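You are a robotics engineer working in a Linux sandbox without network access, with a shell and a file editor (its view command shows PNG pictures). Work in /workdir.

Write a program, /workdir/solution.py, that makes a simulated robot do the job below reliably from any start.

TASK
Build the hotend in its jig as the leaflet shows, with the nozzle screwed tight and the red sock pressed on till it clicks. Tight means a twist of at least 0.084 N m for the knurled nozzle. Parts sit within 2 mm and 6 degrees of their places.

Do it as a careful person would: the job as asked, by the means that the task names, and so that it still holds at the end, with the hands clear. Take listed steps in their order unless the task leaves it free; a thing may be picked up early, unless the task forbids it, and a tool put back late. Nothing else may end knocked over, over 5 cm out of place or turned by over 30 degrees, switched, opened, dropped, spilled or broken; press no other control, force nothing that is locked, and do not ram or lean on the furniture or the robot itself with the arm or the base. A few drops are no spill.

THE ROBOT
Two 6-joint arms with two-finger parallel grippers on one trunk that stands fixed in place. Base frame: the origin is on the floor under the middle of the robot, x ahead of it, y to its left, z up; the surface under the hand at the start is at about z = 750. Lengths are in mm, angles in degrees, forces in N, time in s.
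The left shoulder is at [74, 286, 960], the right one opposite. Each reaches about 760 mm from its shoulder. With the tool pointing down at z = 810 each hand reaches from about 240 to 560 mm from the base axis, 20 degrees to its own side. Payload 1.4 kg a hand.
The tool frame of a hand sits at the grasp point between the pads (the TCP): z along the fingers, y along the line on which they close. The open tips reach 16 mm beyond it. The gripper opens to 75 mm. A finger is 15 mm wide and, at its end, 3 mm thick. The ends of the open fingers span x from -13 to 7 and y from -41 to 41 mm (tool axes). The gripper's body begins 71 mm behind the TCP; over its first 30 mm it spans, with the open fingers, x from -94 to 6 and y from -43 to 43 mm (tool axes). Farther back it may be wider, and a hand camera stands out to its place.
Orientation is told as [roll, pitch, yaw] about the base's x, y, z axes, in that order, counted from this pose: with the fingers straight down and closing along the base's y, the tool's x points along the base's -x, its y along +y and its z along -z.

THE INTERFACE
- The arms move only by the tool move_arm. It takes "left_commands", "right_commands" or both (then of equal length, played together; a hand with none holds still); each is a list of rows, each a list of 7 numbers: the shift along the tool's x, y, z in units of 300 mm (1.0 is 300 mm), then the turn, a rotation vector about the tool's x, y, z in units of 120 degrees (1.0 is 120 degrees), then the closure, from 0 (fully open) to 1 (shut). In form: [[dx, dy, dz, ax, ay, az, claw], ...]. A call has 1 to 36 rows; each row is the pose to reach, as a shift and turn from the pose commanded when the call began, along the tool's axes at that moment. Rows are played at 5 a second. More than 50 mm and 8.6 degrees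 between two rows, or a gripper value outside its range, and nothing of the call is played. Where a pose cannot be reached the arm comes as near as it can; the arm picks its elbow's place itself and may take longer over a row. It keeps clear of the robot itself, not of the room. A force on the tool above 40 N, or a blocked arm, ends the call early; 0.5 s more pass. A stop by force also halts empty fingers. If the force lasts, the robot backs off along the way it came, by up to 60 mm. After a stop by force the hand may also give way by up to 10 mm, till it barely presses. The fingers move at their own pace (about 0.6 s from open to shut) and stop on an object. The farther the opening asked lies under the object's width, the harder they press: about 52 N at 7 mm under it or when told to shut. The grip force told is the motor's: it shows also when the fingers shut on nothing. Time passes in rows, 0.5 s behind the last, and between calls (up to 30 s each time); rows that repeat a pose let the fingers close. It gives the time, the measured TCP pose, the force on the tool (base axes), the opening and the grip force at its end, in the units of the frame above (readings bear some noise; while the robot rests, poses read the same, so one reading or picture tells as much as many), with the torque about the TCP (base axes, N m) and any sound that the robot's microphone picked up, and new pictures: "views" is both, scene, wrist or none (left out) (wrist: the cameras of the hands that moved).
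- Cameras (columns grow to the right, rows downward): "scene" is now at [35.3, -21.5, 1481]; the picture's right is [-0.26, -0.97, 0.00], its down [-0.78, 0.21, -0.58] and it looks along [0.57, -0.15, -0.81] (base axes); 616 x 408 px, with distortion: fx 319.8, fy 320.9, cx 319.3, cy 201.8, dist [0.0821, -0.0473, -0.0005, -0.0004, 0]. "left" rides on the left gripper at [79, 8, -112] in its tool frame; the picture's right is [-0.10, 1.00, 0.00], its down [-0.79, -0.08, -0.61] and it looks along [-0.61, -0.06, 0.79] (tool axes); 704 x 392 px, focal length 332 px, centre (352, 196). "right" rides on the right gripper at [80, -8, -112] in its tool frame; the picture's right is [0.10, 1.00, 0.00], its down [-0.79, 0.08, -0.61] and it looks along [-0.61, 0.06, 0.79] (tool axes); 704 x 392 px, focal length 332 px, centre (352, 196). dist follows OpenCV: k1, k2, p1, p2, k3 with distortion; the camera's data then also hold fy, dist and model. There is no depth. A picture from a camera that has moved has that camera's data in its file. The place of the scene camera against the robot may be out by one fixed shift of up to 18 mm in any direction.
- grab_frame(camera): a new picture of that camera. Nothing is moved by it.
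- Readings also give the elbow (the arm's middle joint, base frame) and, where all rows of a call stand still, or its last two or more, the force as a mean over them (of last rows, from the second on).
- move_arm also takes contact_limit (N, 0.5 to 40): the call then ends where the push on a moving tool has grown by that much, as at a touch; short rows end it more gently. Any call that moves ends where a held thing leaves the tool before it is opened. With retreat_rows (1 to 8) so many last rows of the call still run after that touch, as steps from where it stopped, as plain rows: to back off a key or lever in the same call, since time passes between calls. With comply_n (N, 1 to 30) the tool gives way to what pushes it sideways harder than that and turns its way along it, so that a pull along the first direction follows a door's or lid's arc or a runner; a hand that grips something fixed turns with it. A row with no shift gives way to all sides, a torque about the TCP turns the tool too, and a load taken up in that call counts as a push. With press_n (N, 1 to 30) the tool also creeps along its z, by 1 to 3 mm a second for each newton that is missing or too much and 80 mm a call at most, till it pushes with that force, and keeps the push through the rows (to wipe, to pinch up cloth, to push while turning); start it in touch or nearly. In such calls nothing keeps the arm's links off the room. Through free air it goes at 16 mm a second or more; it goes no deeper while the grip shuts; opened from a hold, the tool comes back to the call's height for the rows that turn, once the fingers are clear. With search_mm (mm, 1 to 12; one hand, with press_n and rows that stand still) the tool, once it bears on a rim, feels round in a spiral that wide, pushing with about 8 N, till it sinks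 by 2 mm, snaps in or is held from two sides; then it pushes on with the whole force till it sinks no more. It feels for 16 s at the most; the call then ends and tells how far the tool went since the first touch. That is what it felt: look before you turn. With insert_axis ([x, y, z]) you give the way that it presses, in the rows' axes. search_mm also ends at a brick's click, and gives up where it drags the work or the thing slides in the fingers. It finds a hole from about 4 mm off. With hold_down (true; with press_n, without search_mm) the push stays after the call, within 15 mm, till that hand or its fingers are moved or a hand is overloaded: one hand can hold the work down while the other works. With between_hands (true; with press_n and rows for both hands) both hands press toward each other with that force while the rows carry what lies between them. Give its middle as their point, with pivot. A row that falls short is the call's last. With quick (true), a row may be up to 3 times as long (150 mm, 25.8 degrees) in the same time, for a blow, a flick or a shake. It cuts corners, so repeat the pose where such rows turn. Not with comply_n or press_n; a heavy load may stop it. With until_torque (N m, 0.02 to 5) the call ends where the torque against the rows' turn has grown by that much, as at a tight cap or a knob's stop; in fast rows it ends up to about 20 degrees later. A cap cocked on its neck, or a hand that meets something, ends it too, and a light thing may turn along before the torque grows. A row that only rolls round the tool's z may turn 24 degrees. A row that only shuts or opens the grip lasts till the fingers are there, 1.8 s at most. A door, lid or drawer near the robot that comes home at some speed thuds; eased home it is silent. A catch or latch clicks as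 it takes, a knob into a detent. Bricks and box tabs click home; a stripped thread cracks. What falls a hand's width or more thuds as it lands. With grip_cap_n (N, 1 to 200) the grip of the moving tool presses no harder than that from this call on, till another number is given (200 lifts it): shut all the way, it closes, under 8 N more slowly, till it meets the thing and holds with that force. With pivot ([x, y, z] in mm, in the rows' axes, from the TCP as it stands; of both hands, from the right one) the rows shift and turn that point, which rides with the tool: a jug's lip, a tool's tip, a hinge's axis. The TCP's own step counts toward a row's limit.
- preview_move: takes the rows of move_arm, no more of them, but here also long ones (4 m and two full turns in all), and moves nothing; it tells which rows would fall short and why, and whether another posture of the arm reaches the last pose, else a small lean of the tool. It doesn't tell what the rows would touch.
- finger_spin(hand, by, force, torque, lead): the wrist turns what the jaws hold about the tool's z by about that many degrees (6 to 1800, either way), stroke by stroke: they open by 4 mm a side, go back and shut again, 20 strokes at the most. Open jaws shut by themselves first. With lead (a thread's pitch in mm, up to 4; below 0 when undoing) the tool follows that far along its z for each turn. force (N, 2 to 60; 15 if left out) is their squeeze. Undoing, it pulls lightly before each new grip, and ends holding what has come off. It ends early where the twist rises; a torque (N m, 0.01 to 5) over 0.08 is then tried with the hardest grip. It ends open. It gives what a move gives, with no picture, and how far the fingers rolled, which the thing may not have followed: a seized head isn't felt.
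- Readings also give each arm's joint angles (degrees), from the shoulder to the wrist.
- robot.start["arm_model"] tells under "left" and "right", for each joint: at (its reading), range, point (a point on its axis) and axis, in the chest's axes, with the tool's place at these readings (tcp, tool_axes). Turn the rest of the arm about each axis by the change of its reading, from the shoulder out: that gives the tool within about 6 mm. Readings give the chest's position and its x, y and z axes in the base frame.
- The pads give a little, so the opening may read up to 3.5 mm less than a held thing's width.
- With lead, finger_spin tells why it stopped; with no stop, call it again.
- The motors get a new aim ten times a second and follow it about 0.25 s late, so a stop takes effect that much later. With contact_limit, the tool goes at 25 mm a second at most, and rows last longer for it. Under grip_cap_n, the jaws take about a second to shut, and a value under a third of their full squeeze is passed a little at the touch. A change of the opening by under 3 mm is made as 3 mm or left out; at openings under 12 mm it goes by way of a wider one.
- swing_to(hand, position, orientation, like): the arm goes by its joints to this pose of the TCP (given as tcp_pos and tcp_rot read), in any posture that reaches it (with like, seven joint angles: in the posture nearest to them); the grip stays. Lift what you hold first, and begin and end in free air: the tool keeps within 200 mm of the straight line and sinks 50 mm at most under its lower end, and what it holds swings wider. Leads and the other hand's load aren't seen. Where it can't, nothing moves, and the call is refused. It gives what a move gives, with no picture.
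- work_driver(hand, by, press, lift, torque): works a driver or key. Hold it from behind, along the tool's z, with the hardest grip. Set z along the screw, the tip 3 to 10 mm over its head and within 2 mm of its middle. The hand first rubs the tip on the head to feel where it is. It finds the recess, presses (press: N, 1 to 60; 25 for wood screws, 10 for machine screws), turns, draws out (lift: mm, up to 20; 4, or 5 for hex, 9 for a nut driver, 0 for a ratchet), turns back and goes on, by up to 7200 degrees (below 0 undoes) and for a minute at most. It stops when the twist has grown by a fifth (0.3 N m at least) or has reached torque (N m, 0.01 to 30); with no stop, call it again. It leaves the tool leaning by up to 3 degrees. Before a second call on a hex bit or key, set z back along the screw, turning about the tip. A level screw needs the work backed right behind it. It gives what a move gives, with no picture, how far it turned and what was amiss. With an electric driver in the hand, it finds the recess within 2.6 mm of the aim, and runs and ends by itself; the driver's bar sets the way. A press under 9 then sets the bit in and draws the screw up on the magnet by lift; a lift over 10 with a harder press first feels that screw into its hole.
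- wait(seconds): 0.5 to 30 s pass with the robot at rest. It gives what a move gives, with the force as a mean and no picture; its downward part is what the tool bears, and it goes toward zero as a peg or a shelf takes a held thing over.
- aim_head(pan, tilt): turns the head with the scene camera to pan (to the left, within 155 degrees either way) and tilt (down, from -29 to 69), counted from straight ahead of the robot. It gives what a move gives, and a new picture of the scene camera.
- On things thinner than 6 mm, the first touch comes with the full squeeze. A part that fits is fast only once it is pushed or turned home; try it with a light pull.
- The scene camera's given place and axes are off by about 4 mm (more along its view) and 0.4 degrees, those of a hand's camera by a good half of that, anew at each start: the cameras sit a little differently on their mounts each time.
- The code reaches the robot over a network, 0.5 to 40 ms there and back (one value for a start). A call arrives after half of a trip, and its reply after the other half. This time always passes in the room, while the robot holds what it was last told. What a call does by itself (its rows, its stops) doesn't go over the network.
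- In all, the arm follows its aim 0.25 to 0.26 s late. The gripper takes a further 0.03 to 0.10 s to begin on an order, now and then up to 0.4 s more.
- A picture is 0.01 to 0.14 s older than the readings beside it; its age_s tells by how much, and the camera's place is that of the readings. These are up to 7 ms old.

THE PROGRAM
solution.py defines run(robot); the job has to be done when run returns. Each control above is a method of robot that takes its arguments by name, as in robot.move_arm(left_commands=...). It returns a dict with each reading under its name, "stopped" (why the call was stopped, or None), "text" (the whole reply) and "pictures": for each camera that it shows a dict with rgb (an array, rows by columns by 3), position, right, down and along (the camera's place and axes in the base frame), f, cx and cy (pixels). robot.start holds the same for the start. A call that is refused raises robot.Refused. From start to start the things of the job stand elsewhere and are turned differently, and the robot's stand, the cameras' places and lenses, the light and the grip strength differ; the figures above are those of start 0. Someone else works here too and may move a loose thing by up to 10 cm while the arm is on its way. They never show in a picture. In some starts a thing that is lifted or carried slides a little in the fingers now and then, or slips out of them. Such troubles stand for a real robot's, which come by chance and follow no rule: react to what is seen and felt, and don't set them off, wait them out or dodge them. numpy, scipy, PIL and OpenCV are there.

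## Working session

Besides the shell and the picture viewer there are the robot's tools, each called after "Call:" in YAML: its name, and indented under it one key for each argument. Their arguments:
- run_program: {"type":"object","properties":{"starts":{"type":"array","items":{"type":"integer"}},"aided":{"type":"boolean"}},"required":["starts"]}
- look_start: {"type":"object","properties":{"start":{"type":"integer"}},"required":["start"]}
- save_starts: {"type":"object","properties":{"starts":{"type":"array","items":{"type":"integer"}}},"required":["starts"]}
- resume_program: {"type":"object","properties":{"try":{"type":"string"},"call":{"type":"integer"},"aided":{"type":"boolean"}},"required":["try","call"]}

Start 0 reads:
time: 0.0
left_tcp_pos: [269.5, 55.5, 975.1]
left_tcp_rot: [-0.2, -0.7, -0.3]
left_force: [0.0, -0.1, -0.9]
left_torque: [0.0, 0.01, 0.03]
left_width: 75.0
left_finger_force: 0.0
left_joint angles: [44.1, 17.0, 0.0, 85.9, 76.4, 90.3, 43.9]
left_elbow: [129.9, 232.2, 1212.1]
right_tcp_pos: [292.1, -264.8, 1004.8]
right_tcp_rot: [0.4, -0.4, 0.1]
right_force: [-0.8, -0.4, -0.3]
right_torque: [-0.03, 0.0, 0.01]
right_width: 75.0
right_finger_force: 0.1
right_joint angles: [7.0, 1.1, 0.0, 97.8, 80.7, 89.6, 7.0]
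right_elbow: [85.0, -297.0, 1223.9]
chest position: [-0.1, 0.0, 959.8]
chest axes: [[1.0, -0.0002, 0.0], [0.0002, 1.0, 0.0], [0.0, 0.0, 1.0]]
head pan, tilt: [-14.8, 54.2]
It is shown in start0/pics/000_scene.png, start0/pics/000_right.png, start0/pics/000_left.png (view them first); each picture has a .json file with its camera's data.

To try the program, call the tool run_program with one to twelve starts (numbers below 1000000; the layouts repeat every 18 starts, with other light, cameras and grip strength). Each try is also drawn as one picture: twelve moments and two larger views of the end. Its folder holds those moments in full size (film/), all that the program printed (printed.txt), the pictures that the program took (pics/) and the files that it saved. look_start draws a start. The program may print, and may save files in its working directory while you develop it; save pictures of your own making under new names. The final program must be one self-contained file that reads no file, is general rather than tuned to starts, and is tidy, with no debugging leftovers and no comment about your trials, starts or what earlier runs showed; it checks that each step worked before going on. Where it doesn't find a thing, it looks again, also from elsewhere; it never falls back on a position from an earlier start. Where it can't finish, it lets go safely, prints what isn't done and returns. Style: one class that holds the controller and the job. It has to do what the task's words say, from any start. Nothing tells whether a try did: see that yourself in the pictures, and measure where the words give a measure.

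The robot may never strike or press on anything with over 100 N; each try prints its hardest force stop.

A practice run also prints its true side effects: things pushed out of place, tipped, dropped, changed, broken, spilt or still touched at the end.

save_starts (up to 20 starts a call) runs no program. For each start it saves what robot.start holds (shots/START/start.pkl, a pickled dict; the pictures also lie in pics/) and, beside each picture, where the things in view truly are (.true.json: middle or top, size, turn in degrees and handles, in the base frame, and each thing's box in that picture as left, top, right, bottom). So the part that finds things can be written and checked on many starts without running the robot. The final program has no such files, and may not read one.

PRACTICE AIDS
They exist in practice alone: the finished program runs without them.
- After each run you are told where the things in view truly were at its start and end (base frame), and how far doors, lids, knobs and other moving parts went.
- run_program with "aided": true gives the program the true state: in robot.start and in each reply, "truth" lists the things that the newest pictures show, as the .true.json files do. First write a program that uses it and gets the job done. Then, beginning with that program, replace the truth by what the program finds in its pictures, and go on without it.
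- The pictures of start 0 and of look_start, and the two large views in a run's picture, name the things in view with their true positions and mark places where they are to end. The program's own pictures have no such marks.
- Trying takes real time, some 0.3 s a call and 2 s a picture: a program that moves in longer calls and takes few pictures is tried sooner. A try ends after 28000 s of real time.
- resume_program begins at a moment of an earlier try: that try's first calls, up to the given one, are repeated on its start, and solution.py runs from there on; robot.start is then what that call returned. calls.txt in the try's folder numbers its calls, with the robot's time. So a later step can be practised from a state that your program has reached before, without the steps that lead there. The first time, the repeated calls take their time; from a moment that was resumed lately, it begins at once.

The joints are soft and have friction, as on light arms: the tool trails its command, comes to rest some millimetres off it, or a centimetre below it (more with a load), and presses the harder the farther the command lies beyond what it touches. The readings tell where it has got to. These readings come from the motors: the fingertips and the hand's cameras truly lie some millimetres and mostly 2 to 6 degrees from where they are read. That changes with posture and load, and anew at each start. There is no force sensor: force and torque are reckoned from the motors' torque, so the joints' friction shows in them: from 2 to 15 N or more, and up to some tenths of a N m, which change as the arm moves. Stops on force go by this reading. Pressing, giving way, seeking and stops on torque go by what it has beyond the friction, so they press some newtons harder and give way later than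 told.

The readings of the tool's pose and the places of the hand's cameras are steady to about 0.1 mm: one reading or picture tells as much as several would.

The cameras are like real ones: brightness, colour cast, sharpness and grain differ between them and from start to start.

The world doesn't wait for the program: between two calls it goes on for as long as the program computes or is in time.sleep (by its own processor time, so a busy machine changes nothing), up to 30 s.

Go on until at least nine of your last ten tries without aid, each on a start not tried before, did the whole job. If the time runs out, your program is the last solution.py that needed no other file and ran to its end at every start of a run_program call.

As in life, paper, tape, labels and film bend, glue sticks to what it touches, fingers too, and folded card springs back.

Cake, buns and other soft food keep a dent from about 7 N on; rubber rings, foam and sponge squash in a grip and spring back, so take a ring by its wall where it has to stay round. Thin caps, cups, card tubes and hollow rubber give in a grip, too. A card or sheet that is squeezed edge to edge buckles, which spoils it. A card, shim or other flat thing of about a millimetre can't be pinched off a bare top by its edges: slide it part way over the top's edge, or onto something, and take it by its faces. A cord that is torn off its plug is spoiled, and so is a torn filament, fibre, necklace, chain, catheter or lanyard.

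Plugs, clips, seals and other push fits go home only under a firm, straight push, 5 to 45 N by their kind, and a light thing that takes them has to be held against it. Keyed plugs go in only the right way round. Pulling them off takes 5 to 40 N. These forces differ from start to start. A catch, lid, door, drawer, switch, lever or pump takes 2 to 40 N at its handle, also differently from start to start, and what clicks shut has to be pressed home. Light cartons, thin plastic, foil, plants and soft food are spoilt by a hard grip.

```bash
cd /workdir; ls -laR . | head -50; cat start0/pics/*.json; nproc; free -g; python3 -V
```

```text
.:
total 16
drwxr-xr-x  4 agent agent 4096 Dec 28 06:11 .
drwxr-xr-x 22 root  root  4096 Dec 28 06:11 ..
drwxr-xr-x  2 agent agent 4096 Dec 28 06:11 pics
drwxr-xr-x  3 agent agent 4096 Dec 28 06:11 start0

./pics:
total 8
drwxr-xr-x 2 agent agent 4096 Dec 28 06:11 .
drwxr-xr-x 4 agent agent 4096 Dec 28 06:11 ..

./start0:
total 12
drwxr-xr-x 3 agent agent 4096 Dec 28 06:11 .
drwxr-xr-x 4 agent agent 4096 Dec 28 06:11 ..
drwxr-xr-x 2 agent agent 4096 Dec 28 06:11 pics

./start0/pics:
total 1008
drwxr-xr-x 2 agent agent   4096 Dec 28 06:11 .
drwxr-xr-x 3 agent agent   4096 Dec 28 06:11 ..
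-rw-r--r-- 1 agent agent    194 Jan  1  1970 000_left.json
-rw-r--r-- 1 agent agent 375225 Jan  1  1970 000_left.png
-rw-r--r-- 1 agent agent    197 Jan  1  1970 000_right.json
-rw-r--r-- 1 agent agent 309878 Jan  1  1970 000_right.png
-rw-r--r-- 1 agent agent    274 Jan  1  1970 000_scene.json
-rw-r--r-- 1 agent agent 322501 Jan  1  1970 000_scene.png
{"position": [188.7, 63.9, 1086.8], "right": [0.1024, 0.9948, -0.0019], "down": [0.78, -0.0791, 0.6208], "along": [0.6174, -0.0649, -0.784], "f": 332.5, "cx": 352.0, "cy": 196.0, "age_s": 0.041}{"position": [211.6, -274.1, 1116.6], "right": [-0.0978, 0.9952, 0.0077], "down": [0.7834, 0.0723, 0.6173], "along": [0.6138, 0.0664, -0.7867], "f": 332.5, "cx": 352.0, "cy": 196.0, "age_s": 0.043}{"position": [35.3, -21.5, 1481.0], "right": [-0.2556, -0.9668, 0.0], "down": [-0.7841, 0.2073, -0.585], "along": [0.5656, -0.1495, -0.811], "f": 319.8, "cx": 319.3, "cy": 201.8, "fy": 320.9, "dist": [0.0821, -0.0473, -0.0005, -0.0004, 0], "model": "radial", "age_s": 0.035}2
               total        used        free      shared  buff/cache   available
Mem:               3           0           3           0           0           3
Swap:              0           0           0
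Python 3.13.15
```

View /workdir/start0/pics/000_scene.png

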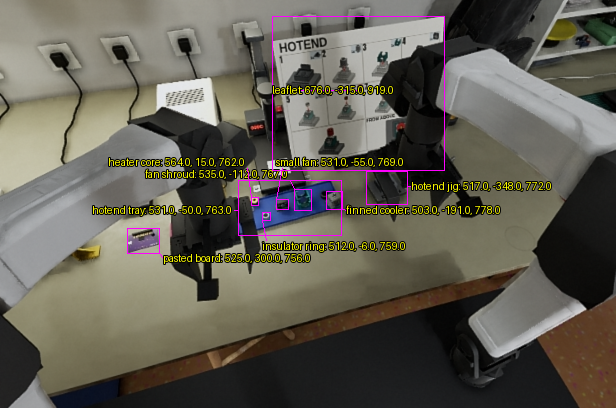

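View /workdir/start0/pics/000_right.png

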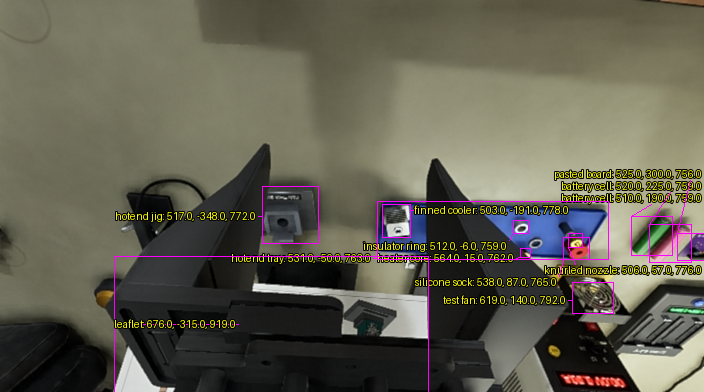

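View /workdir/start0/pics/000_left.png

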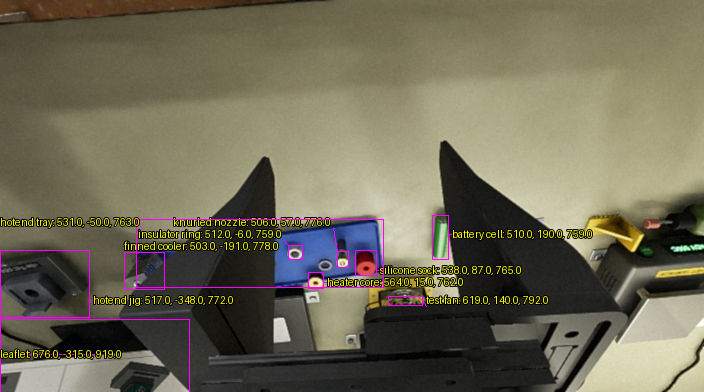

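Call:
save_starts:
  starts: [0,1,2,3,4,5,6,7,8,9,10,11,12,13,14,15,16,17]

```text
shots/0: start.pkl, pics/000_scene.true.json, pics/000_right.true.json, pics/000_left.true.json
shots/1: start.pkl, pics/000_scene.true.json, pics/000_right.true.json, pics/000_left.true.json
shots/2: start.pkl, pics/000_scene.true.json, pics/000_right.true.json, pics/000_left.true.json
shots/3: start.pkl, pics/000_scene.true.json, pics/000_right.true.json, pics/000_left.true.json
shots/4: start.pkl, pics/000_scene.true.json, pics/000_right.true.json, pics/000_left.true.json
shots/5: start.pkl, pics/000_scene.true.json, pics/000_right.true.json, pics/000_left.true.json
shots/6: start.pkl, pics/000_scene.true.json, pics/000_right.true.json, pics/000_left.true.json
shots/7: start.pkl, pics/000_scene.true.json, pics/000_right.true.json, pics/000_left.true.json
shots/8: start.pkl, pics/000_scene.true.json, pics/000_right.true.json, pics/000_left.true.json
shots/9: start.pkl, pics/000_scene.true.json, pics/000_right.true.json, pics/000_left.true.json
shots/10: start.pkl, pics/000_scene.true.json, pics/000_right.true.json, pics/000_left.true.json
shots/11: start.pkl, pics/000_scene.true.json, pics/000_right.true.json, pics/000_left.true.json
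shots/12: start.pkl, pics/000_scene.true.json, pics/000_right.true.json, pics/000_left.true.json
shots/13: start.pkl, pics/000_scene.true.json, pics/000_right.true.json, pics/000_left.true.json
shots/14: start.pkl, pics/000_scene.true.json, pics/000_right.true.json, pics/000_left.true.json
shots/15: start.pkl, pics/000_scene.true.json, pics/000_right.true.json, pics/000_left.true.json
shots/16: start.pkl, pics/000_scene.true.json, pics/000_right.true.json, pics/000_left.true.json
shots/17: start.pkl, pics/000_scene.true.json, pics/000_right.true.json, pics/000_left.true.json
```

Call:
look_start:
  start: 1

```text
time: 0.0
left_tcp_pos: [295.6, 408.6, 973.5]
left_tcp_rot: [0.5, 0.3, 0.0]
left_force: [-0.5, -0.7, -0.5]
left_torque: [0.0, 0.01, 0.01]
left_width: 75.0
left_finger_force: 0.0
left_joint angles: [-20.9, 6.1, 0.0, 99.7, 74.3, 90.5, -20.9]
left_elbow: [104.9, 317.1, 1223.0]
right_tcp_pos: [280.1, -179.6, 1014.5]
right_tcp_rot: [0.6, 0.0, 0.1]
right_force: [0.1, -0.3, -0.1]
right_torque: [0.01, 0.01, 0.0]
right_width: 75.0
right_finger_force: 0.1
right_joint angles: [24.2, 4.1, 0.0, 92.5, 83.2, 89.4, 24.1]
right_elbow: [94.8, -283.9, 1223.0]
chest position: [-0.1, 0.3, 959.9]
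chest axes: [[1.0, -0.0002, 0.0], [0.0002, 1.0, 0.0], [0.0, 0.0, 1.0]]
head pan, tilt: [-22.6, 55.6]
pictures: runs/002_start1/pics/000_scene.png, runs/002_start1/pics/000_right.png, runs/002_start1/pics/000_left.png
```

```bash
cd /workdir; ls -R shots/0 runs; for f in shots/0/pics/*.true.json; do echo $f; cat $f; echo; done; python3 -c "
import pickle
d=pickle.load(open('shots/0/start.pkl','rb'))
for k,v in d.items():
    if k=='pictures':
        for c,p in v.items(): print(c,{a:(b if a!='rgb' else b.shape) for a,b in p.items()})
    else: print(k,repr(v))
"; pip list 2>/dev/null
```

```text
runs:
002_start1

runs/002_start1:
pics

runs/002_start1/pics:
000_left.json
000_left.png
000_right.json
000_right.png
000_scene.json
000_scene.png

shots/0:
pics
start.pkl

shots/0/pics:
000_left.json
000_left.png
000_left.true.json
000_right.json
000_right.png
000_right.true.json
000_scene.json
000_scene.png
000_scene.true.json
shots/0/pics/000_left.true.json
{"time_s": 0.0, "things": [{"name": "hotend jig", "centre": [517.0, -348.0, 772.0], "size": [90.0, 70.0, 45.0], "yaw": -83.0, "tilt": 0, "foot_top_z": [750.0, 795.0], "box": [0, 250, 89, 317]}, {"name": "finned cooler", "centre": [503.0, -191.0, 778.0], "size": [36.0, 30.0, 48.0], "yaw": -74.0, "tilt": 0, "foot_top_z": [754.0, 802.0], "box": [124, 252, 164, 289]}, {"name": "fan shroud", "centre": [535.0, -112.0, 767.0], "size": [37.0, 42.0, 27.0], "yaw": -86.0, "tilt": 0, "foot_top_z": [754.0, 781.0]}, {"name": "small fan", "centre": [531.0, -55.0, 769.0], "size": [30.0, 10.0, 30.0], "yaw": -86.0, "tilt": 1, "foot_top_z": [754.0, 784.0]}, {"name": "insulator ring", "centre": [512.0, -6.0, 759.0], "size": [18.0, 18.0, 10.0], "yaw": -86.0, "tilt": 0, "foot_top_z": [754.0, 764.0], "box": [288, 245, 302, 259]}, {"name": "heater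 core", "centre": [564.0, 15.0, 762.0], "size": [20.0, 20.0, 16.0], "yaw": 80.0, "tilt": 5, "foot_top_z": [753.0, 771.0], "box": [308, 272, 323, 288]}, {"name": "knurled nozzle", "centre": [506.0, 57.0, 776.0], "size": [13.0, 13.0, 44.0], "yaw": -86.0, "tilt": 0, "foot_top_z": [754.0, 798.0], "box": [337, 251, 348, 267]}, {"name": "silicone sock", "centre": [538.0, 87.0, 765.0], "size": [26.0, 26.0, 22.0], "yaw": -86.0, "tilt": 0, "foot_top_z": [754.0, 776.0], "box": [355, 250, 376, 275]}, {"name": "battery cell", "centre": [510.0, 190.0, 759.0], "size": [65.0, 18.0, 17.0], "yaw": 0.0, "tilt": 0, "foot_top_z": [750.0, 767.0], "box": [432, 215, 448, 259]}, {"name": "hotend tray", "centre": [531.0, -50.0, 763.0], "size": [320.0, 96.0, 26.0], "yaw": -86.0, "tilt": 0, "foot_top_z": [750.0, 776.0], "box": [136, 219, 383, 287]}, {"name": "battery cell", "centre": [520.0, 225.0, 759.0], "size": [65.0, 18.0, 17.0], "yaw": 0.0, "tilt": 0, "foot_top_z": [750.0, 767.0]}, {"name": "test fan", "centre": [619.0, 140.0, 792.0], "moves": "turns", "axis": [-1.0, 0.0, 0.0], "pivot": [627.0, 140.0, 792.0], "now": 0.0, "shut_open": [0.0, 360.0], "box": [388, 296, 422, 305]}, {"name": "leaflet", "centre": [676.0, -315.0, 919.0], "size": [420.0, 143.0, 338.0], "yaw": -90.0, "tilt": 0, "foot_top_z": [750.0, 1088.0], "box": [0, 319, 189, 392]}, {"name": "pasted board", "centre": [525.0, 300.0, 756.0], "size": [70.0, 50.0, 12.0], "yaw": -86.0, "tilt": 0, "foot_top_z": [750.0, 762.0]}]}
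shots/0/pics/000_right.true.json
{"time_s": 0.0, "things": [{"name": "hotend jig", "centre": [517.0, -348.0, 772.0], "size": [90.0, 70.0, 45.0], "yaw": -83.0, "tilt": 0, "foot_top_z": [750.0, 795.0], "box": [262, 186, 318, 243]}, {"name": "finned cooler", "centre": [503.0, -191.0, 778.0], "size": [36.0, 30.0, 48.0], "yaw": -74.0, "tilt": 0, "foot_top_z": [754.0, 802.0], "box": [382, 204, 410, 237]}, {"name": "fan shroud", "centre": [535.0, -112.0, 767.0], "size": [37.0, 42.0, 27.0], "yaw": -86.0, "tilt": 0, "foot_top_z": [754.0, 781.0]}, {"name": "small fan", "centre": [531.0, -55.0, 769.0], "size": [30.0, 10.0, 30.0], "yaw": -86.0, "tilt": 1, "foot_top_z": [754.0, 784.0]}, {"name": "insulator ring", "centre": [512.0, -6.0, 759.0], "size": [18.0, 18.0, 10.0], "yaw": -86.0, "tilt": 0, "foot_top_z": [754.0, 764.0], "box": [513, 220, 528, 233]}, {"name": "heater core", "centre": [564.0, 15.0, 762.0], "size": [20.0, 20.0, 16.0], "yaw": 80.0, "tilt": 5, "foot_top_z": [753.0, 771.0], "box": [520, 248, 530, 257]}, {"name": "knurled nozzle", "centre": [506.0, 57.0, 776.0], "size": [13.0, 13.0, 44.0], "yaw": -86.0, "tilt": 0, "foot_top_z": [754.0, 798.0], "box": [568, 233, 582, 247]}, {"name": "silicone sock", "centre": [538.0, 87.0, 765.0], "size": [26.0, 26.0, 22.0], "yaw": -86.0, "tilt": 0, "foot_top_z": [754.0, 776.0], "box": [563, 237, 589, 259]}, {"name": "battery cell", "centre": [510.0, 190.0, 759.0], "size": [65.0, 18.0, 17.0], "yaw": 0.0, "tilt": 0, "foot_top_z": [750.0, 767.0], "box": [631, 216, 672, 255]}, {"name": "hotend tray", "centre": [531.0, -50.0, 763.0], "size": [320.0, 96.0, 26.0], "yaw": -86.0, "tilt": 0, "foot_top_z": [750.0, 776.0], "box": [377, 201, 608, 259]}, {"name": "battery cell", "centre": [520.0, 225.0, 759.0], "size": [65.0, 18.0, 17.0], "yaw": 0.0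, "tilt": 0, "foot_top_z": [750.0, 767.0], "box": [649, 224, 691, 262]}, {"name": "test fan", "centre": [619.0, 140.0, 792.0], "moves": "turns", "axis": [-1.0, 0.0, 0.0], "pivot": [627.0, 140.0, 792.0], "now": 0.0, "shut_open": [0.0, 360.0], "box": [572, 282, 613, 313]}, {"name": "leaflet", "centre": [676.0, -315.0, 919.0], "size": [420.0, 143.0, 338.0], "yaw": -90.0, "tilt": 0, "foot_top_z": [750.0, 1088.0], "box": [114, 256, 428, 392]}, {"name": "pasted board", "centre": [525.0, 300.0, 756.0], "size": [70.0, 50.0, 12.0], "yaw": -86.0, "tilt": 0, "foot_top_z": [750.0, 762.0], "box": [677, 233, 704, 260]}]}
shots/0/pics/000_scene.true.json
{"time_s": 0.0, "things": [{"name": "hotend jig", "centre": [517.0, -348.0, 772.0], "size": [90.0, 70.0, 45.0], "yaw": -83.0, "tilt": 0, "foot_top_z": [750.0, 795.0], "box": [366, 171, 407, 204]}, {"name": "finned cooler", "centre": [503.0, -191.0, 778.0], "size": [36.0, 30.0, 48.0], "yaw": -74.0, "tilt": 0, "foot_top_z": [754.0, 802.0], "box": [326, 191, 342, 209]}, {"name": "fan shroud", "centre": [535.0, -112.0, 767.0], "size": [37.0, 42.0, 27.0], "yaw": -86.0, "tilt": 0, "foot_top_z": [754.0, 781.0], "box": [294, 189, 311, 210]}, {"name": "small fan", "centre": [531.0, -55.0, 769.0], "size": [30.0, 10.0, 30.0], "yaw": -86.0, "tilt": 1, "foot_top_z": [754.0, 784.0], "box": [276, 199, 288, 209]}, {"name": "insulator ring", "centre": [512.0, -6.0, 759.0], "size": [18.0, 18.0, 10.0], "yaw": -86.0, "tilt": 0, "foot_top_z": [754.0, 764.0], "box": [262, 212, 270, 220]}, {"name": "heater core", "centre": [564.0, 15.0, 762.0], "size": [20.0, 20.0, 16.0], "yaw": 80.0, "tilt": 5, "foot_top_z": [753.0, 771.0], "box": [251, 197, 258, 205]}, {"name": "knurled nozzle", "centre": [506.0, 57.0, 776.0], "size": [13.0, 13.0, 44.0], "yaw": -86.0, "tilt":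 0, "foot_top_z": [754.0, 798.0]}, {"name": "silicone sock", "centre": [538.0, 87.0, 765.0], "size": [26.0, 26.0, 22.0], "yaw": -86.0, "tilt": 0, "foot_top_z": [754.0, 776.0]}, {"name": "battery cell", "centre": [510.0, 190.0, 759.0], "size": [65.0, 18.0, 17.0], "yaw": 0.0, "tilt": 0, "foot_top_z": [750.0, 767.0]}, {"name": "hotend tray", "centre": [531.0, -50.0, 763.0], "size": [320.0, 96.0, 26.0], "yaw": -86.0, "tilt": 0, "foot_top_z": [750.0, 776.0], "box": [238, 180, 341, 235]}, {"name": "battery cell", "centre": [520.0, 225.0, 759.0], "size": [65.0, 18.0, 17.0], "yaw": 0.0, "tilt": 0, "foot_top_z": [750.0, 767.0]}, {"name": "test fan", "centre": [619.0, 140.0, 792.0], "moves": "turns", "axis": [-1.0, 0.0, 0.0], "pivot": [627.0, 140.0, 792.0], "now": 0.0, "shut_open": [0.0, 360.0]}, {"name": "leaflet", "centre": [676.0, -315.0, 919.0], "size": [420.0, 143.0, 338.0], "yaw": -90.0, "tilt": 0, "foot_top_z": [750.0, 1088.0], "box": [272, 16, 444, 170]}, {"name": "pasted board", "centre": [525.0, 300.0, 756.0], "size": [70.0, 50.0, 12.0], "yaw": -86.0, "tilt": 0, "foot_top_z": [750.0, 762.0], "box": [127, 228, 159, 253]}]}
stopped None
text 'time: 0.0\nleft_tcp_pos: [269.5, 55.5, 975.1]\nleft_tcp_rot: [-0.2, -0.7, -0.3]\nleft_force: [0.0, -0.1, -0.9]\nleft_torque: [0.0, 0.01, 0.03]\nleft_width: 75.0\nleft_finger_force: 0.0\nleft_joint angles: [44.1, 17.0, 0.0, 85.9, 76.4, 90.3, 43.9]\nleft_elbow: [129.9, 232.2, 1212.1]\nright_tcp_pos: [292.1, -264.8, 1004.8]\nright_tcp_rot: [0.4, -0.4, 0.1]\nright_force: [-0.8, -0.4, -0.3]\nright_torque: [-0.03, 0.0, 0.01]\nright_width: 75.0\nright_finger_force: 0.1\nright_joint angles: [7.0, 1.1, 0.0, 97.8, 80.7, 89.6, 7.0]\nright_elbow: [85.0, -297.0, 1223.9]\nchest position: [-0.1, 0.0, 959.8]\nchest axes: [[1.0, -0.0002, 0.0], [0.0002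, 1.0, 0.0], [0.0, 0.0, 1.0]]\nhead pan, tilt: [-14.8, 54.2]'
time 0.0
left_tcp_pos [269.5, 55.5, 975.1]
left_tcp_rot [-0.2, -0.7, -0.3]
left_force [0.0, -0.1, -0.9]
left_torque [0.0, 0.01, 0.03]
left_width 75.0
left_finger_force 0.0
left_joint angles [44.1, 17.0, 0.0, 85.9, 76.4, 90.3, 43.9]
left_elbow [129.9, 232.2, 1212.1]
right_tcp_pos [292.1, -264.8, 1004.8]
right_tcp_rot [0.4, -0.4, 0.1]
right_force [-0.8, -0.4, -0.3]
right_torque [-0.03, 0.0, 0.01]
right_width 75.0
right_finger_force 0.1
right_joint angles [7.0, 1.1, 0.0, 97.8, 80.7, 89.6, 7.0]
right_elbow [85.0, -297.0, 1223.9]
chest position [-0.1, 0.0, 959.8]
chest axes [[1.0, -0.0002, 0.0], [0.0002, 1.0, 0.0], [0.0, 0.0, 1.0]]
head pan, tilt [-14.8, 54.2]
scene {'position': array([  35.3,  -21.5, 1481. ]), 'right': array([-0.2556, -0.9668,  0.    ]), 'down': array([-0.7841,  0.2073, -0.585 ]), 'along': array([ 0.5656, -0.1495, -0.811 ]), 'f': 319.8, 'cx': 319.3, 'cy': 201.8, 'fy': 320.9, 'dist': array([ 0.0821, -0.0473, -0.0005, -0.0004,  0.    ]), 'model': 'radial', 'age_s': 0.035, 'rgb': (408, 616, 3)}
right {'position': array([ 211.6, -274.1, 1116.6]), 'right': array([-0.0978,  0.9952,  0.0077]), 'down': array([0.7834, 0.0723, 0.6173]), 'along': array([ 0.6138,  0.0664, -0.7867]), 'f': 332.5, 'cx': 352.0, 'cy': 196.0, 'age_s': 0.043, 'rgb': (392, 704, 3)}
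left {'position': array([ 188.7,   63.9, 1086.8]), 'right': array([ 0.1024,  0.9948, -0.0019]), 'down': array([ 0.78  , -0.0791,  0.6208]), 'along': array([ 0.6174, -0.0649, -0.784 ]), 'f': 332.5, 'cx': 352.0, 'cy': 196.0, 'age_s': 0.041, 'rgb': (392, 704, 3)}
arm_model {'left': {'at': [44.13, 17.04, 0.01, 85.94, 76.41, 90.3, 43.89], 'range': [[-148.0, 173.0], [-88.0, 118.0], [0.0, 0.0], [2.0, 175.0], [-88.0, 88.0], [2.0, 178.0], [-118.0, 118.0]], 'point': [[60.0, 300.0, -40.9], [74.3, 286.1, 0.0], [74.3, 286.1, 0.0], [129.9, 232.2, 252.4], [310.9, 56.6, 255.8], [339.8, 28.5, 182.3], [311.9, 55.9, 146.6]], 'axis': [[0.0, 0.0, -1.0], [0.6963, 0.7178, 0.0], [0.0, 0.0, 0.0], [0.6963, 0.7178, 0.0], [0.6963, 0.7178, 0.0], [0.7177, -0.6963, 0.0107], [-0.0114, 0.0037, 0.9999]], 'slides': [False, False, False, False, False, False, False], 'tcp': [269.4, 55.6, 15.1], 'tool_axes': [[-0.9999, 0.0042, -0.0114], [0.0042, 1.0, -0.0036], [0.0114, -0.0037, -0.9999]]}, 'right': {'at': [7.03, 1.13, 0.0, 97.77, 80.67, 89.61, 6.96], 'range': [[-148.0, 173.0], [-88.0, 118.0], [0.0, 0.0], [2.0, 175.0], [-88.0, 88.0], [2.0, 178.0], [-118.0, 118.0]], 'point': [[60.0, -300.0, -40.9], [79.8, -297.5, 0.0], [79.8, -297.5, 0.0], [85.0, -296.9, 263.9], [334.4, -266.1, 285.3], [374.2, -261.3, 211.6], [335.2, -265.8, 176.0]], 'axis': [[0.0, 0.0, 1.0], [-0.1224, 0.9925, 0.0], [0.0, 0.0, 0.0], [-0.1224, 0.9925, 0.0], [-0.1224, 0.9925, 0.0], [-0.9925, -0.1224, -0.0076], [0.0067, 0.0078, -0.9999]], 'slides': [False, False, False, False, False, False, False], 'tcp': [292.1, -264.9, 44.8], 'tool_axes': [[-1.0, -0.0012, -0.0067], [-0.0012, 1.0, 0.0077], [0.0067, 0.0078, -0.9999]]}}
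```

View /workdir/runs/002_start1/pics/000_scene.png

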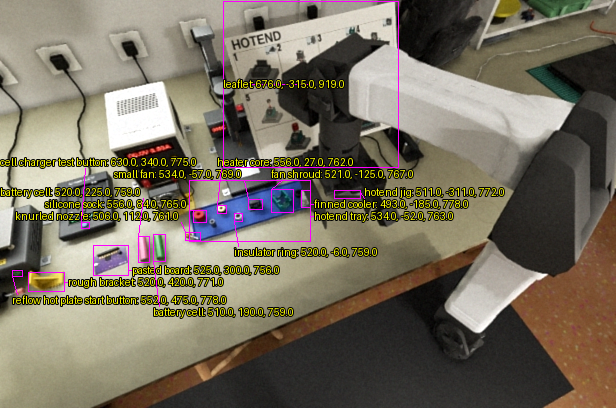

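```bash
cd /workdir; cat > tab.py <<'E'
import json,pickle
names=["hotend jig","hotend tray","finned cooler","fan shroud","small fan","insulator ring","heater core","knurled nozzle","silicone sock","leaflet"]
D={}
alln=set()
for s in range(18):
    T={}
    for c in ['scene','left','right']:
        for t in json.load(open(f'shots/{s}/pics/000_{c}.true.json'))['things']:
            T[t['name']]=t; alln.add(t['name'])
    D[s]=T
for n in names:
    print(n)
    for s in range(18):
        t=D[s].get(n)
        if t: print('  ',s,t['centre'],t.get('size'),t.get('yaw'),t.get('tilt'),t.get('foot_top_z'),{k:v for k,v in t.items() if k not in('name','centre','size','yaw','tilt','foot_top_z','box')})
        else: print('  ',s,None)
print(alln)
for s in range(18):
    d=pickle.load(open(f'shots/{s}/start.pkl','rb'))
    print(s,d['left_tcp_pos'],d['right_tcp_pos'],d['head pan, tilt'],d['chest position'],d['pictures']['scene']['f'],d['pictures']['right']['f'],d['pictures']['left']['f'], 'dist' in d['pictures']['right'],d['pictures']['right']['rgb'].shape)
E
python3 tab.py
```

```text
hotend jig
   0 [517.0, -348.0, 772.0] [90.0, 70.0, 45.0] -83.0 0 [750.0, 795.0] {}
   1 [511.0, -311.0, 772.0] [90.0, 70.0, 45.0] -22.0 0 [750.0, 795.0] {}
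   2 [445.0, -193.0, 772.0] [90.0, 70.0, 45.0] 167.0 0 [750.0, 795.0] {}
   3 [486.0, -222.0, 772.0] [90.0, 70.0, 45.0] 26.0 0 [750.0, 795.0] {}
   4 [526.0, -277.0, 772.0] [90.0, 70.0, 45.0] -102.0 0 [750.0, 795.0] {}
   5 [438.0, -274.0, 772.0] [90.0, 70.0, 45.0] 163.0 0 [750.0, 795.0] {}
   6 [381.0, -174.0, 772.0] [90.0, 70.0, 45.0] -120.0 0 [750.0, 795.0] {}
   7 [485.0, -265.0, 772.0] [90.0, 70.0, 45.0] -45.0 0 [750.0, 795.0] {}
   8 [535.0, -284.0, 772.0] [90.0, 70.0, 45.0] -148.0 0 [750.0, 795.0] {}
   9 [493.0, -93.0, 772.0] [90.0, 70.0, 45.0] 180.0 0 [750.0, 795.0] {}
   10 [503.0, -211.0, 772.0] [90.0, 70.0, 45.0] -128.0 0 [750.0, 795.0] {}
   11 [478.0, -140.0, 772.0] [90.0, 70.0, 45.0] -90.0 0 [750.0, 795.0] {}
   12 [481.0, -137.0, 772.0] [90.0, 70.0, 45.0] 17.0 0 [750.0, 795.0] {}
   13 [482.0, -217.0, 772.0] [90.0, 70.0, 45.0] 166.0 0 [750.0, 795.0] {}
   14 [415.0, -122.0, 772.0] [90.0, 70.0, 45.0] -136.0 0 [750.0, 795.0] {}
   15 [501.0, -272.0, 772.0] [90.0, 70.0, 45.0] -126.0 0 [750.0, 795.0] {}
   16 [430.0, -345.0, 772.0] [90.0, 70.0, 45.0] -22.0 0 [750.0, 795.0] {}
   17 [501.0, -92.0, 772.0] [90.0, 70.0, 45.0] -177.0 0 [750.0, 795.0] {}
hotend tray
   0 [531.0, -50.0, 763.0] [320.0, 96.0, 26.0] -86.0 0 [750.0, 776.0] {}
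   1 [534.0, -52.0, 763.0] [320.0, 96.0, 26.0] -92.0 0 [750.0, 776.0] {}
   2 [479.0, 55.0, 763.0] [320.0, 96.0, 26.0] -90.0 0 [750.0, 776.0] {}
   3 [479.0, 5.0, 763.0] [320.0, 96.0, 26.0] -90.0 0 [750.0, 776.0] {}
   4 [529.0, -45.0, 763.0] [320.0, 96.0, 26.0] -90.0 0 [750.0, 776.0] {}
   5 [432.0, -49.0, 763.0] [320.0, 96.0, 26.0] -89.0 0 [750.0, 776.0] {}
   6 [429.0, 105.0, 763.0] [320.0, 96.0, 26.0] -90.0 0 [750.0, 776.0] {}
   7 [529.0, 5.0, 763.0] [320.0, 96.0, 26.0] -90.0 0 [750.0, 776.0] {}
   8 [529.0, 5.0, 763.0] [320.0, 96.0, 26.0] -90.0 0 [750.0, 776.0] {}
   9 [479.0, 155.0, 763.0] [320.0, 96.0, 26.0] -90.0 0 [750.0, 776.0] {}
   10 [529.0, 55.0, 763.0] [320.0, 96.0, 26.0] -90.0 0 [750.0, 776.0] {}
   11 [479.0, 105.0, 763.0] [320.0, 96.0, 26.0] -90.0 0 [750.0, 776.0] {}
   12 [479.0, 155.0, 763.0] [320.0, 96.0, 26.0] -90.0 0 [750.0, 776.0] {}
   13 [520.0, 54.0, 763.0] [320.0, 96.0, 26.0] -91.0 0 [750.0, 776.0] {}
   14 [429.0, 155.0, 763.0] [320.0, 96.0, 26.0] -90.0 0 [750.0, 776.0] {}
   15 [520.0, 1.0, 763.0] [320.0, 96.0, 26.0] -95.0 0 [750.0, 776.0] {}
   16 [466.0, -50.0, 763.0] [320.0, 96.0, 26.0] -90.0 0 [750.0, 776.0] {}
   17 [529.0, 155.0, 763.0] [320.0, 96.0, 26.0] -90.0 0 [750.0, 776.0] {}
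finned cooler
   0 [503.0, -191.0, 778.0] [36.0, 30.0, 48.0] -74.0 0 [754.0, 802.0] {}
   1 [493.0, -185.0, 778.0] [36.0, 30.0, 48.0] 160.0 0 [754.0, 802.0] {}
   2 [479.0, -70.0, 779.0] [36.0, 30.0, 48.0] -90.0 0 [755.0, 803.0] {}
   3 [479.0, -120.0, 779.0] [36.0, 30.0, 48.0] -90.0 0 [755.0, 803.0] {}
   4 [558.0, -175.0, 778.0] [36.0, 30.0, 48.0] 109.0 0 [754.0, 802.0] {}
   5 [435.0, -174.0, 779.0] [36.0, 30.0, 48.0] -89.0 0 [755.0, 803.0] {}
   6 [370.0, -29.0, 774.0] [36.0, 30.0, 48.0] -63.0 0 [750.0, 798.0] {}
   7 [526.0, -140.0, 778.0] [36.0, 30.0, 48.0] 77.0 2 [754.0, 803.0] {}
   8 [473.0, -87.0, 774.0] [36.0, 30.0, 48.0] 168.0 0 [750.0, 798.0] {}
   9 [514.0, 40.0, 778.0] [36.0, 30.0, 48.0] 161.0 0 [754.0, 802.0] {}
   10 [470.0, -24.0, 774.0] [36.0, 30.0, 48.0] 93.0 0 [750.0, 798.0] {}
   11 [498.0, -42.0, 778.0] [36.0, 30.0, 48.0] 149.0 1 [754.0, 803.0] {}
   12 [423.0, 8.0, 774.0] [36.0, 30.0, 48.0] -159.0 0 [750.0, 798.0] {}
   13 [518.0, -71.0, 779.0] [36.0, 30.0, 48.0] -91.0 0 [755.0, 803.0] {}
   14 [456.0, 37.0, 778.0] [36.0, 30.0, 48.0] 155.0 2 [754.0, 803.0] {}
   15 [540.0, -147.0, 778.0] [36.0, 30.0, 48.0] -18.0 0 [754.0, 802.0] {}
   16 [501.0, -195.0, 778.0] [36.0, 30.0, 48.0] 20.0 0 [754.0, 802.0] {}
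   17 [579.0, -53.0, 767.0] [36.0, 30.0, 48.0] 71.0 98 [745.0, 788.0] {}
fan shroud
   0 [535.0, -112.0, 767.0] [37.0, 42.0, 27.0] -86.0 0 [754.0, 781.0] {}
   1 [521.0, -125.0, 767.0] [37.0, 42.0, 27.0] -75.0 0 [754.0, 781.0] {}
   2 [462.0, -1.0, 767.0] [37.0, 42.0, 27.0] 83.0 0 [754.0, 781.0] {}
   3 [479.0, -57.0, 767.0] [37.0, 42.0, 27.0] -90.0 0 [754.0, 781.0] {}
   4 [506.0, -131.0, 767.0] [37.0, 42.0, 27.0] -179.0 0 [754.0, 781.0] {}
   5 [433.0, -111.0, 767.0] [37.0, 42.0, 27.0] -89.0 0 [754.0, 781.0] {}
   6 [429.0, 43.0, 767.0] [37.0, 42.0, 27.0] -90.0 0 [754.0, 781.0] {}
   7 [529.0, -57.0, 767.0] [37.0, 42.0, 27.0] -90.0 0 [754.0, 781.0] {}
   8 [529.0, -57.0, 767.0] [37.0, 42.0, 27.0] -90.0 0 [754.0, 781.0] {}
   9 [479.0, 93.0, 767.0] [37.0, 42.0, 27.0] -90.0 0 [754.0, 781.0] {}
   10 [529.0, -7.0, 767.0] [37.0, 42.0, 27.0] -90.0 0 [754.0, 781.0] {}
   11 [479.0, 43.0, 767.0] [37.0, 42.0, 27.0] -90.0 0 [754.0, 781.0] {}
   12 [497.0, 96.0, 767.0] [37.0, 42.0, 27.0] -180.0 0 [754.0, 781.0] {}
   13 [519.0, -8.0, 767.0] [37.0, 42.0, 27.0] -91.0 0 [754.0, 781.0] {}
   14 [429.0, 93.0, 767.0] [37.0, 42.0, 27.0] -90.0 0 [754.0, 781.0] {}
   15 [515.0, -60.0, 767.0] [37.0, 42.0, 27.0] -95.0 0 [754.0, 781.0] {}
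   16 [467.0, -112.0, 767.0] [37.0, 42.0, 27.0] -90.0 0 [754.0, 781.0] {}
   17 [529.0, 93.0, 767.0] [37.0, 42.0, 27.0] -90.0 0 [754.0, 781.0] {}
small fan
   0 [531.0, -55.0, 769.0] [30.0, 10.0, 30.0] -86.0 1 [754.0, 784.0] {}
   1 [534.0, -57.0, 769.0] [30.0, 10.0, 30.0] -92.0 1 [754.0, 784.0] {}
   2 [479.0, 50.0, 769.0] [30.0, 10.0, 30.0] -90.0 1 [754.0, 784.0] {}
   3 [479.0, 0.0, 769.0] [30.0, 10.0, 30.0] -90.0 1 [754.0, 784.0] {}
   4 [529.0, -50.0, 769.0] [30.0, 10.0, 30.0] -90.0 1 [754.0, 784.0] {}
   5 [432.0, -54.0, 769.0] [30.0, 10.0, 30.0] -89.0 1 [754.0, 784.0] {}
   6 [429.0, 100.0, 769.0] [30.0, 10.0, 30.0] -90.0 1 [754.0, 784.0] {}
   7 [529.0, 0.0, 769.0] [30.0, 10.0, 30.0] -90.0 1 [754.0, 784.0] {}
   8 [529.0, 0.0, 769.0] [30.0, 10.0, 30.0] -90.0 1 [754.0, 784.0] {}
   9 [479.0, 150.0, 769.0] [30.0, 10.0, 30.0] -90.0 1 [754.0, 784.0] {}
   10 [529.0, 50.0, 769.0] [30.0, 10.0, 30.0] -90.0 1 [754.0, 784.0] {}
   11 [479.0, 100.0, 769.0] [30.0, 10.0, 30.0] -90.0 1 [754.0, 784.0] {}
   12 [479.0, 150.0, 769.0] [30.0, 10.0, 30.0] -90.0 1 [754.0, 784.0] {}
   13 [520.0, 49.0, 769.0] [30.0, 10.0, 30.0] -91.0 1 [754.0, 784.0] {}
   14 [429.0, 150.0, 769.0] [30.0, 10.0, 30.0] -90.0 1 [754.0, 784.0] {}
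   15 [520.0, -4.0, 769.0] [30.0, 10.0, 30.0] -95.0 1 [754.0, 784.0] {}
   16 [466.0, -55.0, 769.0] [30.0, 10.0, 30.0] -90.0 1 [754.0, 784.0] {}
   17 [529.0, 150.0, 769.0] [30.0, 10.0, 30.0] -90.0 1 [754.0, 784.0] {}
insulator ring
   0 [512.0, -6.0, 759.0] [18.0, 18.0, 10.0] -86.0 0 [754.0, 764.0] {}
   1 [520.0, -6.0, 759.0] [18.0, 18.0, 10.0] -92.0 0 [754.0, 764.0] {}
   2 [463.0, 100.0, 759.0] [18.0, 18.0, 10.0] -90.0 0 [754.0, 764.0] {}
   3 [463.0, 50.0, 759.0] [18.0, 18.0, 10.0] -90.0 0 [754.0, 764.0] {}
   4 [513.0, 0.0, 759.0] [18.0, 18.0, 10.0] -90.0 0 [754.0, 764.0] {}
   5 [414.0, -5.0, 759.0] [18.0, 18.0, 10.0] -89.0 0 [754.0, 764.0] {}
   6 [413.0, 150.0, 759.0] [18.0, 18.0, 10.0] -90.0 0 [754.0, 764.0] {}
   7 [513.0, 50.0, 759.0] [18.0, 18.0, 10.0] -90.0 0 [754.0, 764.0] {}
   8 [513.0, 50.0, 759.0] [18.0, 18.0, 10.0] -90.0 0 [754.0, 764.0] {}
   9 [463.0, 200.0, 759.0] [18.0, 18.0, 10.0] -90.0 0 [754.0, 764.0] {}
   10 [513.0, 100.0, 759.0] [18.0, 18.0, 10.0] -90.0 0 [754.0, 764.0] {}
   11 [463.0, 150.0, 759.0] [18.0, 18.0, 10.0] -90.0 0 [754.0, 764.0] {}
   12 [463.0, 200.0, 759.0] [18.0, 18.0, 10.0] -90.0 0 [754.0, 764.0] {}
   13 [504.0, 100.0, 759.0] [18.0, 18.0, 10.0] -91.0 0 [754.0, 764.0] {}
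   14 [413.0, 200.0, 759.0] [18.0, 18.0, 10.0] -90.0 0 [754.0, 764.0] {}
   15 [508.0, 48.0, 759.0] [18.0, 18.0, 10.0] -95.0 0 [754.0, 764.0] {}
   16 [450.0, -5.0, 759.0] [18.0, 18.0, 10.0] -90.0 0 [754.0, 764.0] {}
   17 [513.0, 200.0, 759.0] [18.0, 18.0, 10.0] -90.0 0 [754.0, 764.0] {}
heater core
   0 [564.0, 15.0, 762.0] [20.0, 20.0, 16.0] 80.0 5 [753.0, 771.0] {}
   1 [556.0, 27.0, 762.0] [20.0, 20.0, 16.0] -92.0 0 [754.0, 770.0] {}
   2 [441.0, 178.0, 762.0] [20.0, 20.0, 16.0] -13.0 5 [753.0, 771.0] {}
   3 [507.0, 73.0, 762.0] [20.0, 20.0, 16.0] 146.0 2 [754.0, 771.0] {}
   4 [471.0, 66.0, 758.0] [20.0, 20.0, 16.0] 141.0 0 [750.0, 766.0] {}
   5 [465.0, 30.0, 762.0] [20.0, 20.0, 16.0] -166.0 2 [754.0, 771.0] {}
   6 [447.0, 185.0, 762.0] [20.0, 20.0, 16.0] -90.0 0 [754.0, 770.0] {}
   7 [472.0, 83.0, 760.0] [20.0, 20.0, 16.0] 20.0 25 [747.0, 772.0] {}
   8 [505.0, 186.0, 760.0] [20.0, 20.0, 16.0] 174.0 90 [746.0, 774.0] {}
   9 [422.0, 314.0, 760.0] [20.0, 20.0, 16.0] -151.0 23 [747.0, 772.0] {}
   10 [547.0, 135.0, 762.0] [20.0, 20.0, 16.0] -90.0 0 [754.0, 770.0] {}
   11 [459.0, 237.0, 762.0] [20.0, 20.0, 16.0] 88.0 0 [754.0, 770.0] {}
   12 [517.0, 203.0, 762.0] [20.0, 20.0, 16.0] 28.0 5 [753.0, 772.0] {}
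   13 [505.0, 139.0, 762.0] [20.0, 20.0, 16.0] -164.0 0 [754.0, 770.0] {}
   14 [447.0, 235.0, 762.0] [20.0, 20.0, 16.0] -90.0 0 [754.0, 770.0] {}
   15 [584.0, 79.0, 760.0] [20.0, 20.0, 16.0] -51.0 25 [746.0, 773.0] {}
   16 [535.0, 62.0, 758.0] [20.0, 20.0, 16.0] -179.0 0 [750.0, 766.0] {}
   17 [561.0, 224.0, 762.0] [20.0, 20.0, 16.0] 176.0 2 [754.0, 771.0] {}
knurled nozzle
   0 [506.0, 57.0, 776.0] [13.0, 13.0, 44.0] -86.0 0 [754.0, 798.0] {}
   1 [506.0, 112.0, 761.0] [13.0, 13.0, 44.0] 134.0 105 [748.0, 774.0] {}
   2 [528.0, 102.0, 762.0] [13.0, 13.0, 44.0] 179.0 95 [753.0, 771.0] {}
   3 [439.0, 156.0, 761.0] [13.0, 13.0, 44.0] -75.0 93 [754.0, 769.0] {}
   4 [494.0, 108.0, 762.0] [13.0, 13.0, 44.0] -7.0 93 [751.0, 772.0] {}
   5 [479.0, 109.0, 762.0] [13.0, 13.0, 44.0] 180.0 88 [754.0, 770.0] {}
   6 [483.0, 196.0, 759.0] [13.0, 13.0, 44.0] -59.0 98 [749.0, 769.0] {}
   7 [557.0, 54.0, 760.0] [13.0, 13.0, 44.0] -78.0 82 [750.0, 769.0] {}
   8 [503.0, 95.0, 761.0] [13.0, 13.0, 44.0] -8.0 92 [754.0, 768.0] {}
   9 [421.0, 207.0, 756.0] [13.0, 13.0, 44.0] -98.0 82 [746.0, 765.0] {}
   10 [491.0, 148.0, 759.0] [13.0, 13.0, 44.0] -96.0 82 [750.0, 769.0] {}
   11 [430.0, 202.0, 762.0] [13.0, 13.0, 44.0] -3.0 95 [753.0, 771.0] {}
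   12 [445.0, 278.0, 760.0] [13.0, 13.0, 44.0] 15.0 82 [748.0, 771.0] {}
   13 [416.0, 179.0, 756.0] [13.0, 13.0, 44.0] -10.0 82 [746.0, 765.0] {}
   14 [485.0, 204.0, 760.0] [13.0, 13.0, 44.0] -1.0 102 [749.0, 771.0] {}
   15 [442.0, 70.0, 756.0] [13.0, 13.0, 44.0] 20.0 82 [744.0, 767.0] {}
   16 [464.0, 41.0, 759.0] [13.0, 13.0, 44.0] -162.0 82 [750.0, 769.0] {}
   17 [511.0, 263.0, 776.0] [13.0, 13.0, 44.0] -90.0 0 [754.0, 798.0] {}
silicone sock
   0 [538.0, 87.0, 765.0] [26.0, 26.0, 22.0] -86.0 0 [754.0, 776.0] {}
   1 [556.0, 84.0, 765.0] [26.0, 26.0, 22.0] -92.0 0 [754.0, 776.0] {}
   2 [493.0, 176.0, 765.0] [26.0, 26.0, 22.0] 82.0 0 [754.0, 776.0] {}
   3 [482.0, 145.0, 765.0] [26.0, 26.0, 22.0] 100.0 0 [754.0, 776.0] {}
   4 [550.0, 64.0, 765.0] [26.0, 26.0, 22.0] 81.0 0 [754.0, 776.0] {}
   5 [444.0, 87.0, 765.0] [26.0, 26.0, 22.0] -89.0 0 [754.0, 776.0] {}
   6 [412.0, 237.0, 765.0] [26.0, 26.0, 22.0] -26.0 0 [754.0, 776.0] {}
   7 [545.0, 141.0, 765.0] [26.0, 26.0, 22.0] -90.0 0 [754.0, 776.0] {}
   8 [545.0, 141.0, 765.0] [26.0, 26.0, 22.0] -90.0 0 [754.0, 776.0] {}
   9 [496.0, 269.0, 765.0] [26.0, 26.0, 22.0] -124.0 0 [754.0, 776.0] {}
   10 [538.0, 185.0, 765.0] [26.0, 26.0, 22.0] -81.0 0 [754.0, 776.0] {}
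   11 [495.0, 241.0, 765.0] [26.0, 26.0, 22.0] -90.0 0 [754.0, 776.0] {}
   12 [495.0, 291.0, 765.0] [26.0, 26.0, 22.0] -90.0 0 [754.0, 776.0] {}
   13 [542.0, 229.0, 761.0] [26.0, 26.0, 22.0] -15.0 0 [750.0, 772.0] {}
   14 [445.0, 291.0, 765.0] [26.0, 26.0, 22.0] -90.0 0 [754.0, 776.0] {}
   15 [548.0, 135.0, 765.0] [26.0, 26.0, 22.0] -95.0 0 [754.0, 776.0] {}
   16 [482.0, 86.0, 765.0] [26.0, 26.0, 22.0] -90.0 0 [754.0, 776.0] {}
   17 [545.0, 291.0, 765.0] [26.0, 26.0, 22.0] -90.0 0 [754.0, 776.0] {}
leaflet
   0 [676.0, -315.0, 919.0] [420.0, 143.0, 338.0] -90.0 0 [750.0, 1088.0] {}
   1 [676.0, -315.0, 919.0] [420.0, 143.0, 338.0] -90.0 0 [750.0, 1088.0] {}
   2 [626.0, -215.0, 919.0] [420.0, 143.0, 338.0] -90.0 0 [750.0, 1088.0] {}
   3 [626.0, -265.0, 919.0] [420.0, 143.0, 338.0] -90.0 0 [750.0, 1088.0] {}
   4 [676.0, -315.0, 919.0] [420.0, 143.0, 338.0] -90.0 0 [750.0, 1088.0] {}
   5 [576.0, -315.0, 919.0] [420.0, 143.0, 338.0] -90.0 0 [750.0, 1088.0] {}
   6 [576.0, -165.0, 919.0] [420.0, 143.0, 338.0] -90.0 0 [750.0, 1088.0] {}
   7 [676.0, -265.0, 919.0] [420.0, 143.0, 338.0] -90.0 0 [750.0, 1088.0] {}
   8 [676.0, -265.0, 919.0] [420.0, 143.0, 338.0] -90.0 0 [750.0, 1088.0] {}
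   9 [626.0, -115.0, 919.0] [420.0, 143.0, 338.0] -90.0 0 [750.0, 1088.0] {}
   10 [676.0, -215.0, 919.0] [420.0, 143.0, 338.0] -90.0 0 [750.0, 1088.0] {}
   11 [626.0, -165.0, 919.0] [420.0, 143.0, 338.0] -90.0 0 [750.0, 1088.0] {}
   12 [626.0, -115.0, 919.0] [420.0, 143.0, 338.0] -90.0 0 [750.0, 1088.0] {}
   13 [676.0, -215.0, 919.0] [420.0, 143.0, 338.0] -90.0 0 [750.0, 1088.0] {}
   14 [576.0, -115.0, 919.0] [420.0, 143.0, 338.0] -90.0 0 [750.0, 1088.0] {}
   15 [676.0, -265.0, 919.0] [420.0, 143.0, 338.0] -90.0 0 [750.0, 1088.0] {}
   16 [626.0, -315.0, 919.0] [420.0, 143.0, 338.0] -90.0 0 [750.0, 1088.0] {}
   17 [676.0, -115.0, 919.0] [420.0, 143.0, 338.0] -90.0 0 [750.0, 1088.0] {}
{'soldering iron cord', 'small fan', 'bench power supply output button', 'rough bracket', 'reflow hot plate start button', 'soldering iron', 'finned cooler', 'test fan', 'fan shroud', 'insulator ring', 'silicone sock', 'battery cell', 'knurled nozzle', 'bench power supply volts dial', 'hotend jig', 'insert press knob', 'cell charger test button', 'heater core', 'hotend tray', 'pasted board', 'leaflet'}
0 [269.5, 55.5, 975.1] [292.1, -264.8, 1004.8] [-14.8, 54.2] [-0.1, 0.0, 959.8] 319.8 332.5 332.5 False (392, 704, 3)
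1 [295.6, 408.6, 973.5] [280.1, -179.6, 1014.5] [-22.6, 55.6] [-0.1, 0.3, 959.9] 323.1 332.5 332.5 False (392, 704, 3)
2 [277.4, 448.2, 1002.5] [284.7, -173.1, 1001.5] [-10.9, 50.6] [-0.0, 0.0, 960.0] 295.4 332.5 332.5 False (392, 704, 3)
3 [281.0, 435.5, 973.9] [296.2, -150.3, 1028.5] [-11.6, 62.6] [-0.2, -0.1, 959.9] 275.7 332.5 332.5 False (392, 704, 3)
4 [292.9, 412.8, 972.5] [337.6, -203.2, 974.8] [-23.1, 55.4] [-0.0, 0.1, 959.9] 294.2 332.5 332.5 False (392, 704, 3)
5 [297.4, 408.6, 972.7] [328.1, -279.3, 999.8] [-6.2, 53.1] [0.1, 0.0, 960.0] 265.8 332.5 332.5 False (392, 704, 3)
6 [306.4, 130.2, 1004.1] [257.7, -92.3, 995.6] [9.6, 60.2] [-0.0, 0.0, 960.1] 264.6 332.5 332.5 False (392, 704, 3)
7 [289.3, 423.7, 1004.1] [332.7, -211.9, 975.4] [-17.6, 61.4] [0.1, -0.1, 960.2] 299.1 332.5 332.5 False (392, 704, 3)
8 [288.8, 422.9, 970.8] [317.0, -234.5, 974.7] [-0.5, 54.3] [-0.1, 0.2, 960.1] 292.0 332.5 332.5 False (392, 704, 3)
9 [240.6, 487.4, 972.7] [317.9, -97.5, 975.1] [28.7, 55.0] [-0.0, 0.1, 959.8] 275.2 332.5 332.5 False (392, 704, 3)
10 [272.8, 448.9, 973.3] [291.3, -163.3, 974.7] [-1.6, 57.0] [-0.0, -0.2, 959.9] 264.8 332.5 332.5 False (392, 704, 3)
11 [255.4, 472.1, 971.9] [314.3, -112.6, 974.3] [4.6, 58.5] [0.0, 0.0, 959.9] 304.9 332.5 332.5 False (392, 704, 3)
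12 [333.6, 212.9, 974.5] [318.2, -100.2, 975.5] [11.7, 58.6] [-0.1, -0.0, 960.0] 316.8 332.5 332.5 False (392, 704, 3)
13 [275.0, 448.7, 973.6] [293.5, -158.9, 975.2] [-11.7, 57.4] [0.1, -0.1, 960.0] 266.6 332.5 332.5 False (392, 704, 3)
14 [333.3, 213.9, 975.0] [312.3, -122.5, 995.5] [13.6, 60.7] [-0.0, 0.0, 960.0] 303.9 332.5 332.5 False (392, 704, 3)
15 [287.8, 421.2, 971.9] [318.9, -233.1, 974.7] [-8.0, 58.6] [-0.1, 0.2, 960.1] 303.1 332.5 332.5 False (392, 704, 3)
16 [303.0, 387.7, 974.5] [293.1, -264.9, 1032.3] [-22.3, 59.8] [0.0, -0.1, 960.0] 309.3 332.5 332.5 False (392, 704, 3)
17 [238.6, 492.3, 973.5] [261.3, -74.1, 974.8] [13.3, 56.2] [-0.3, 0.1, 960.1] 273.9 332.5 332.5 False (392, 704, 3)
```

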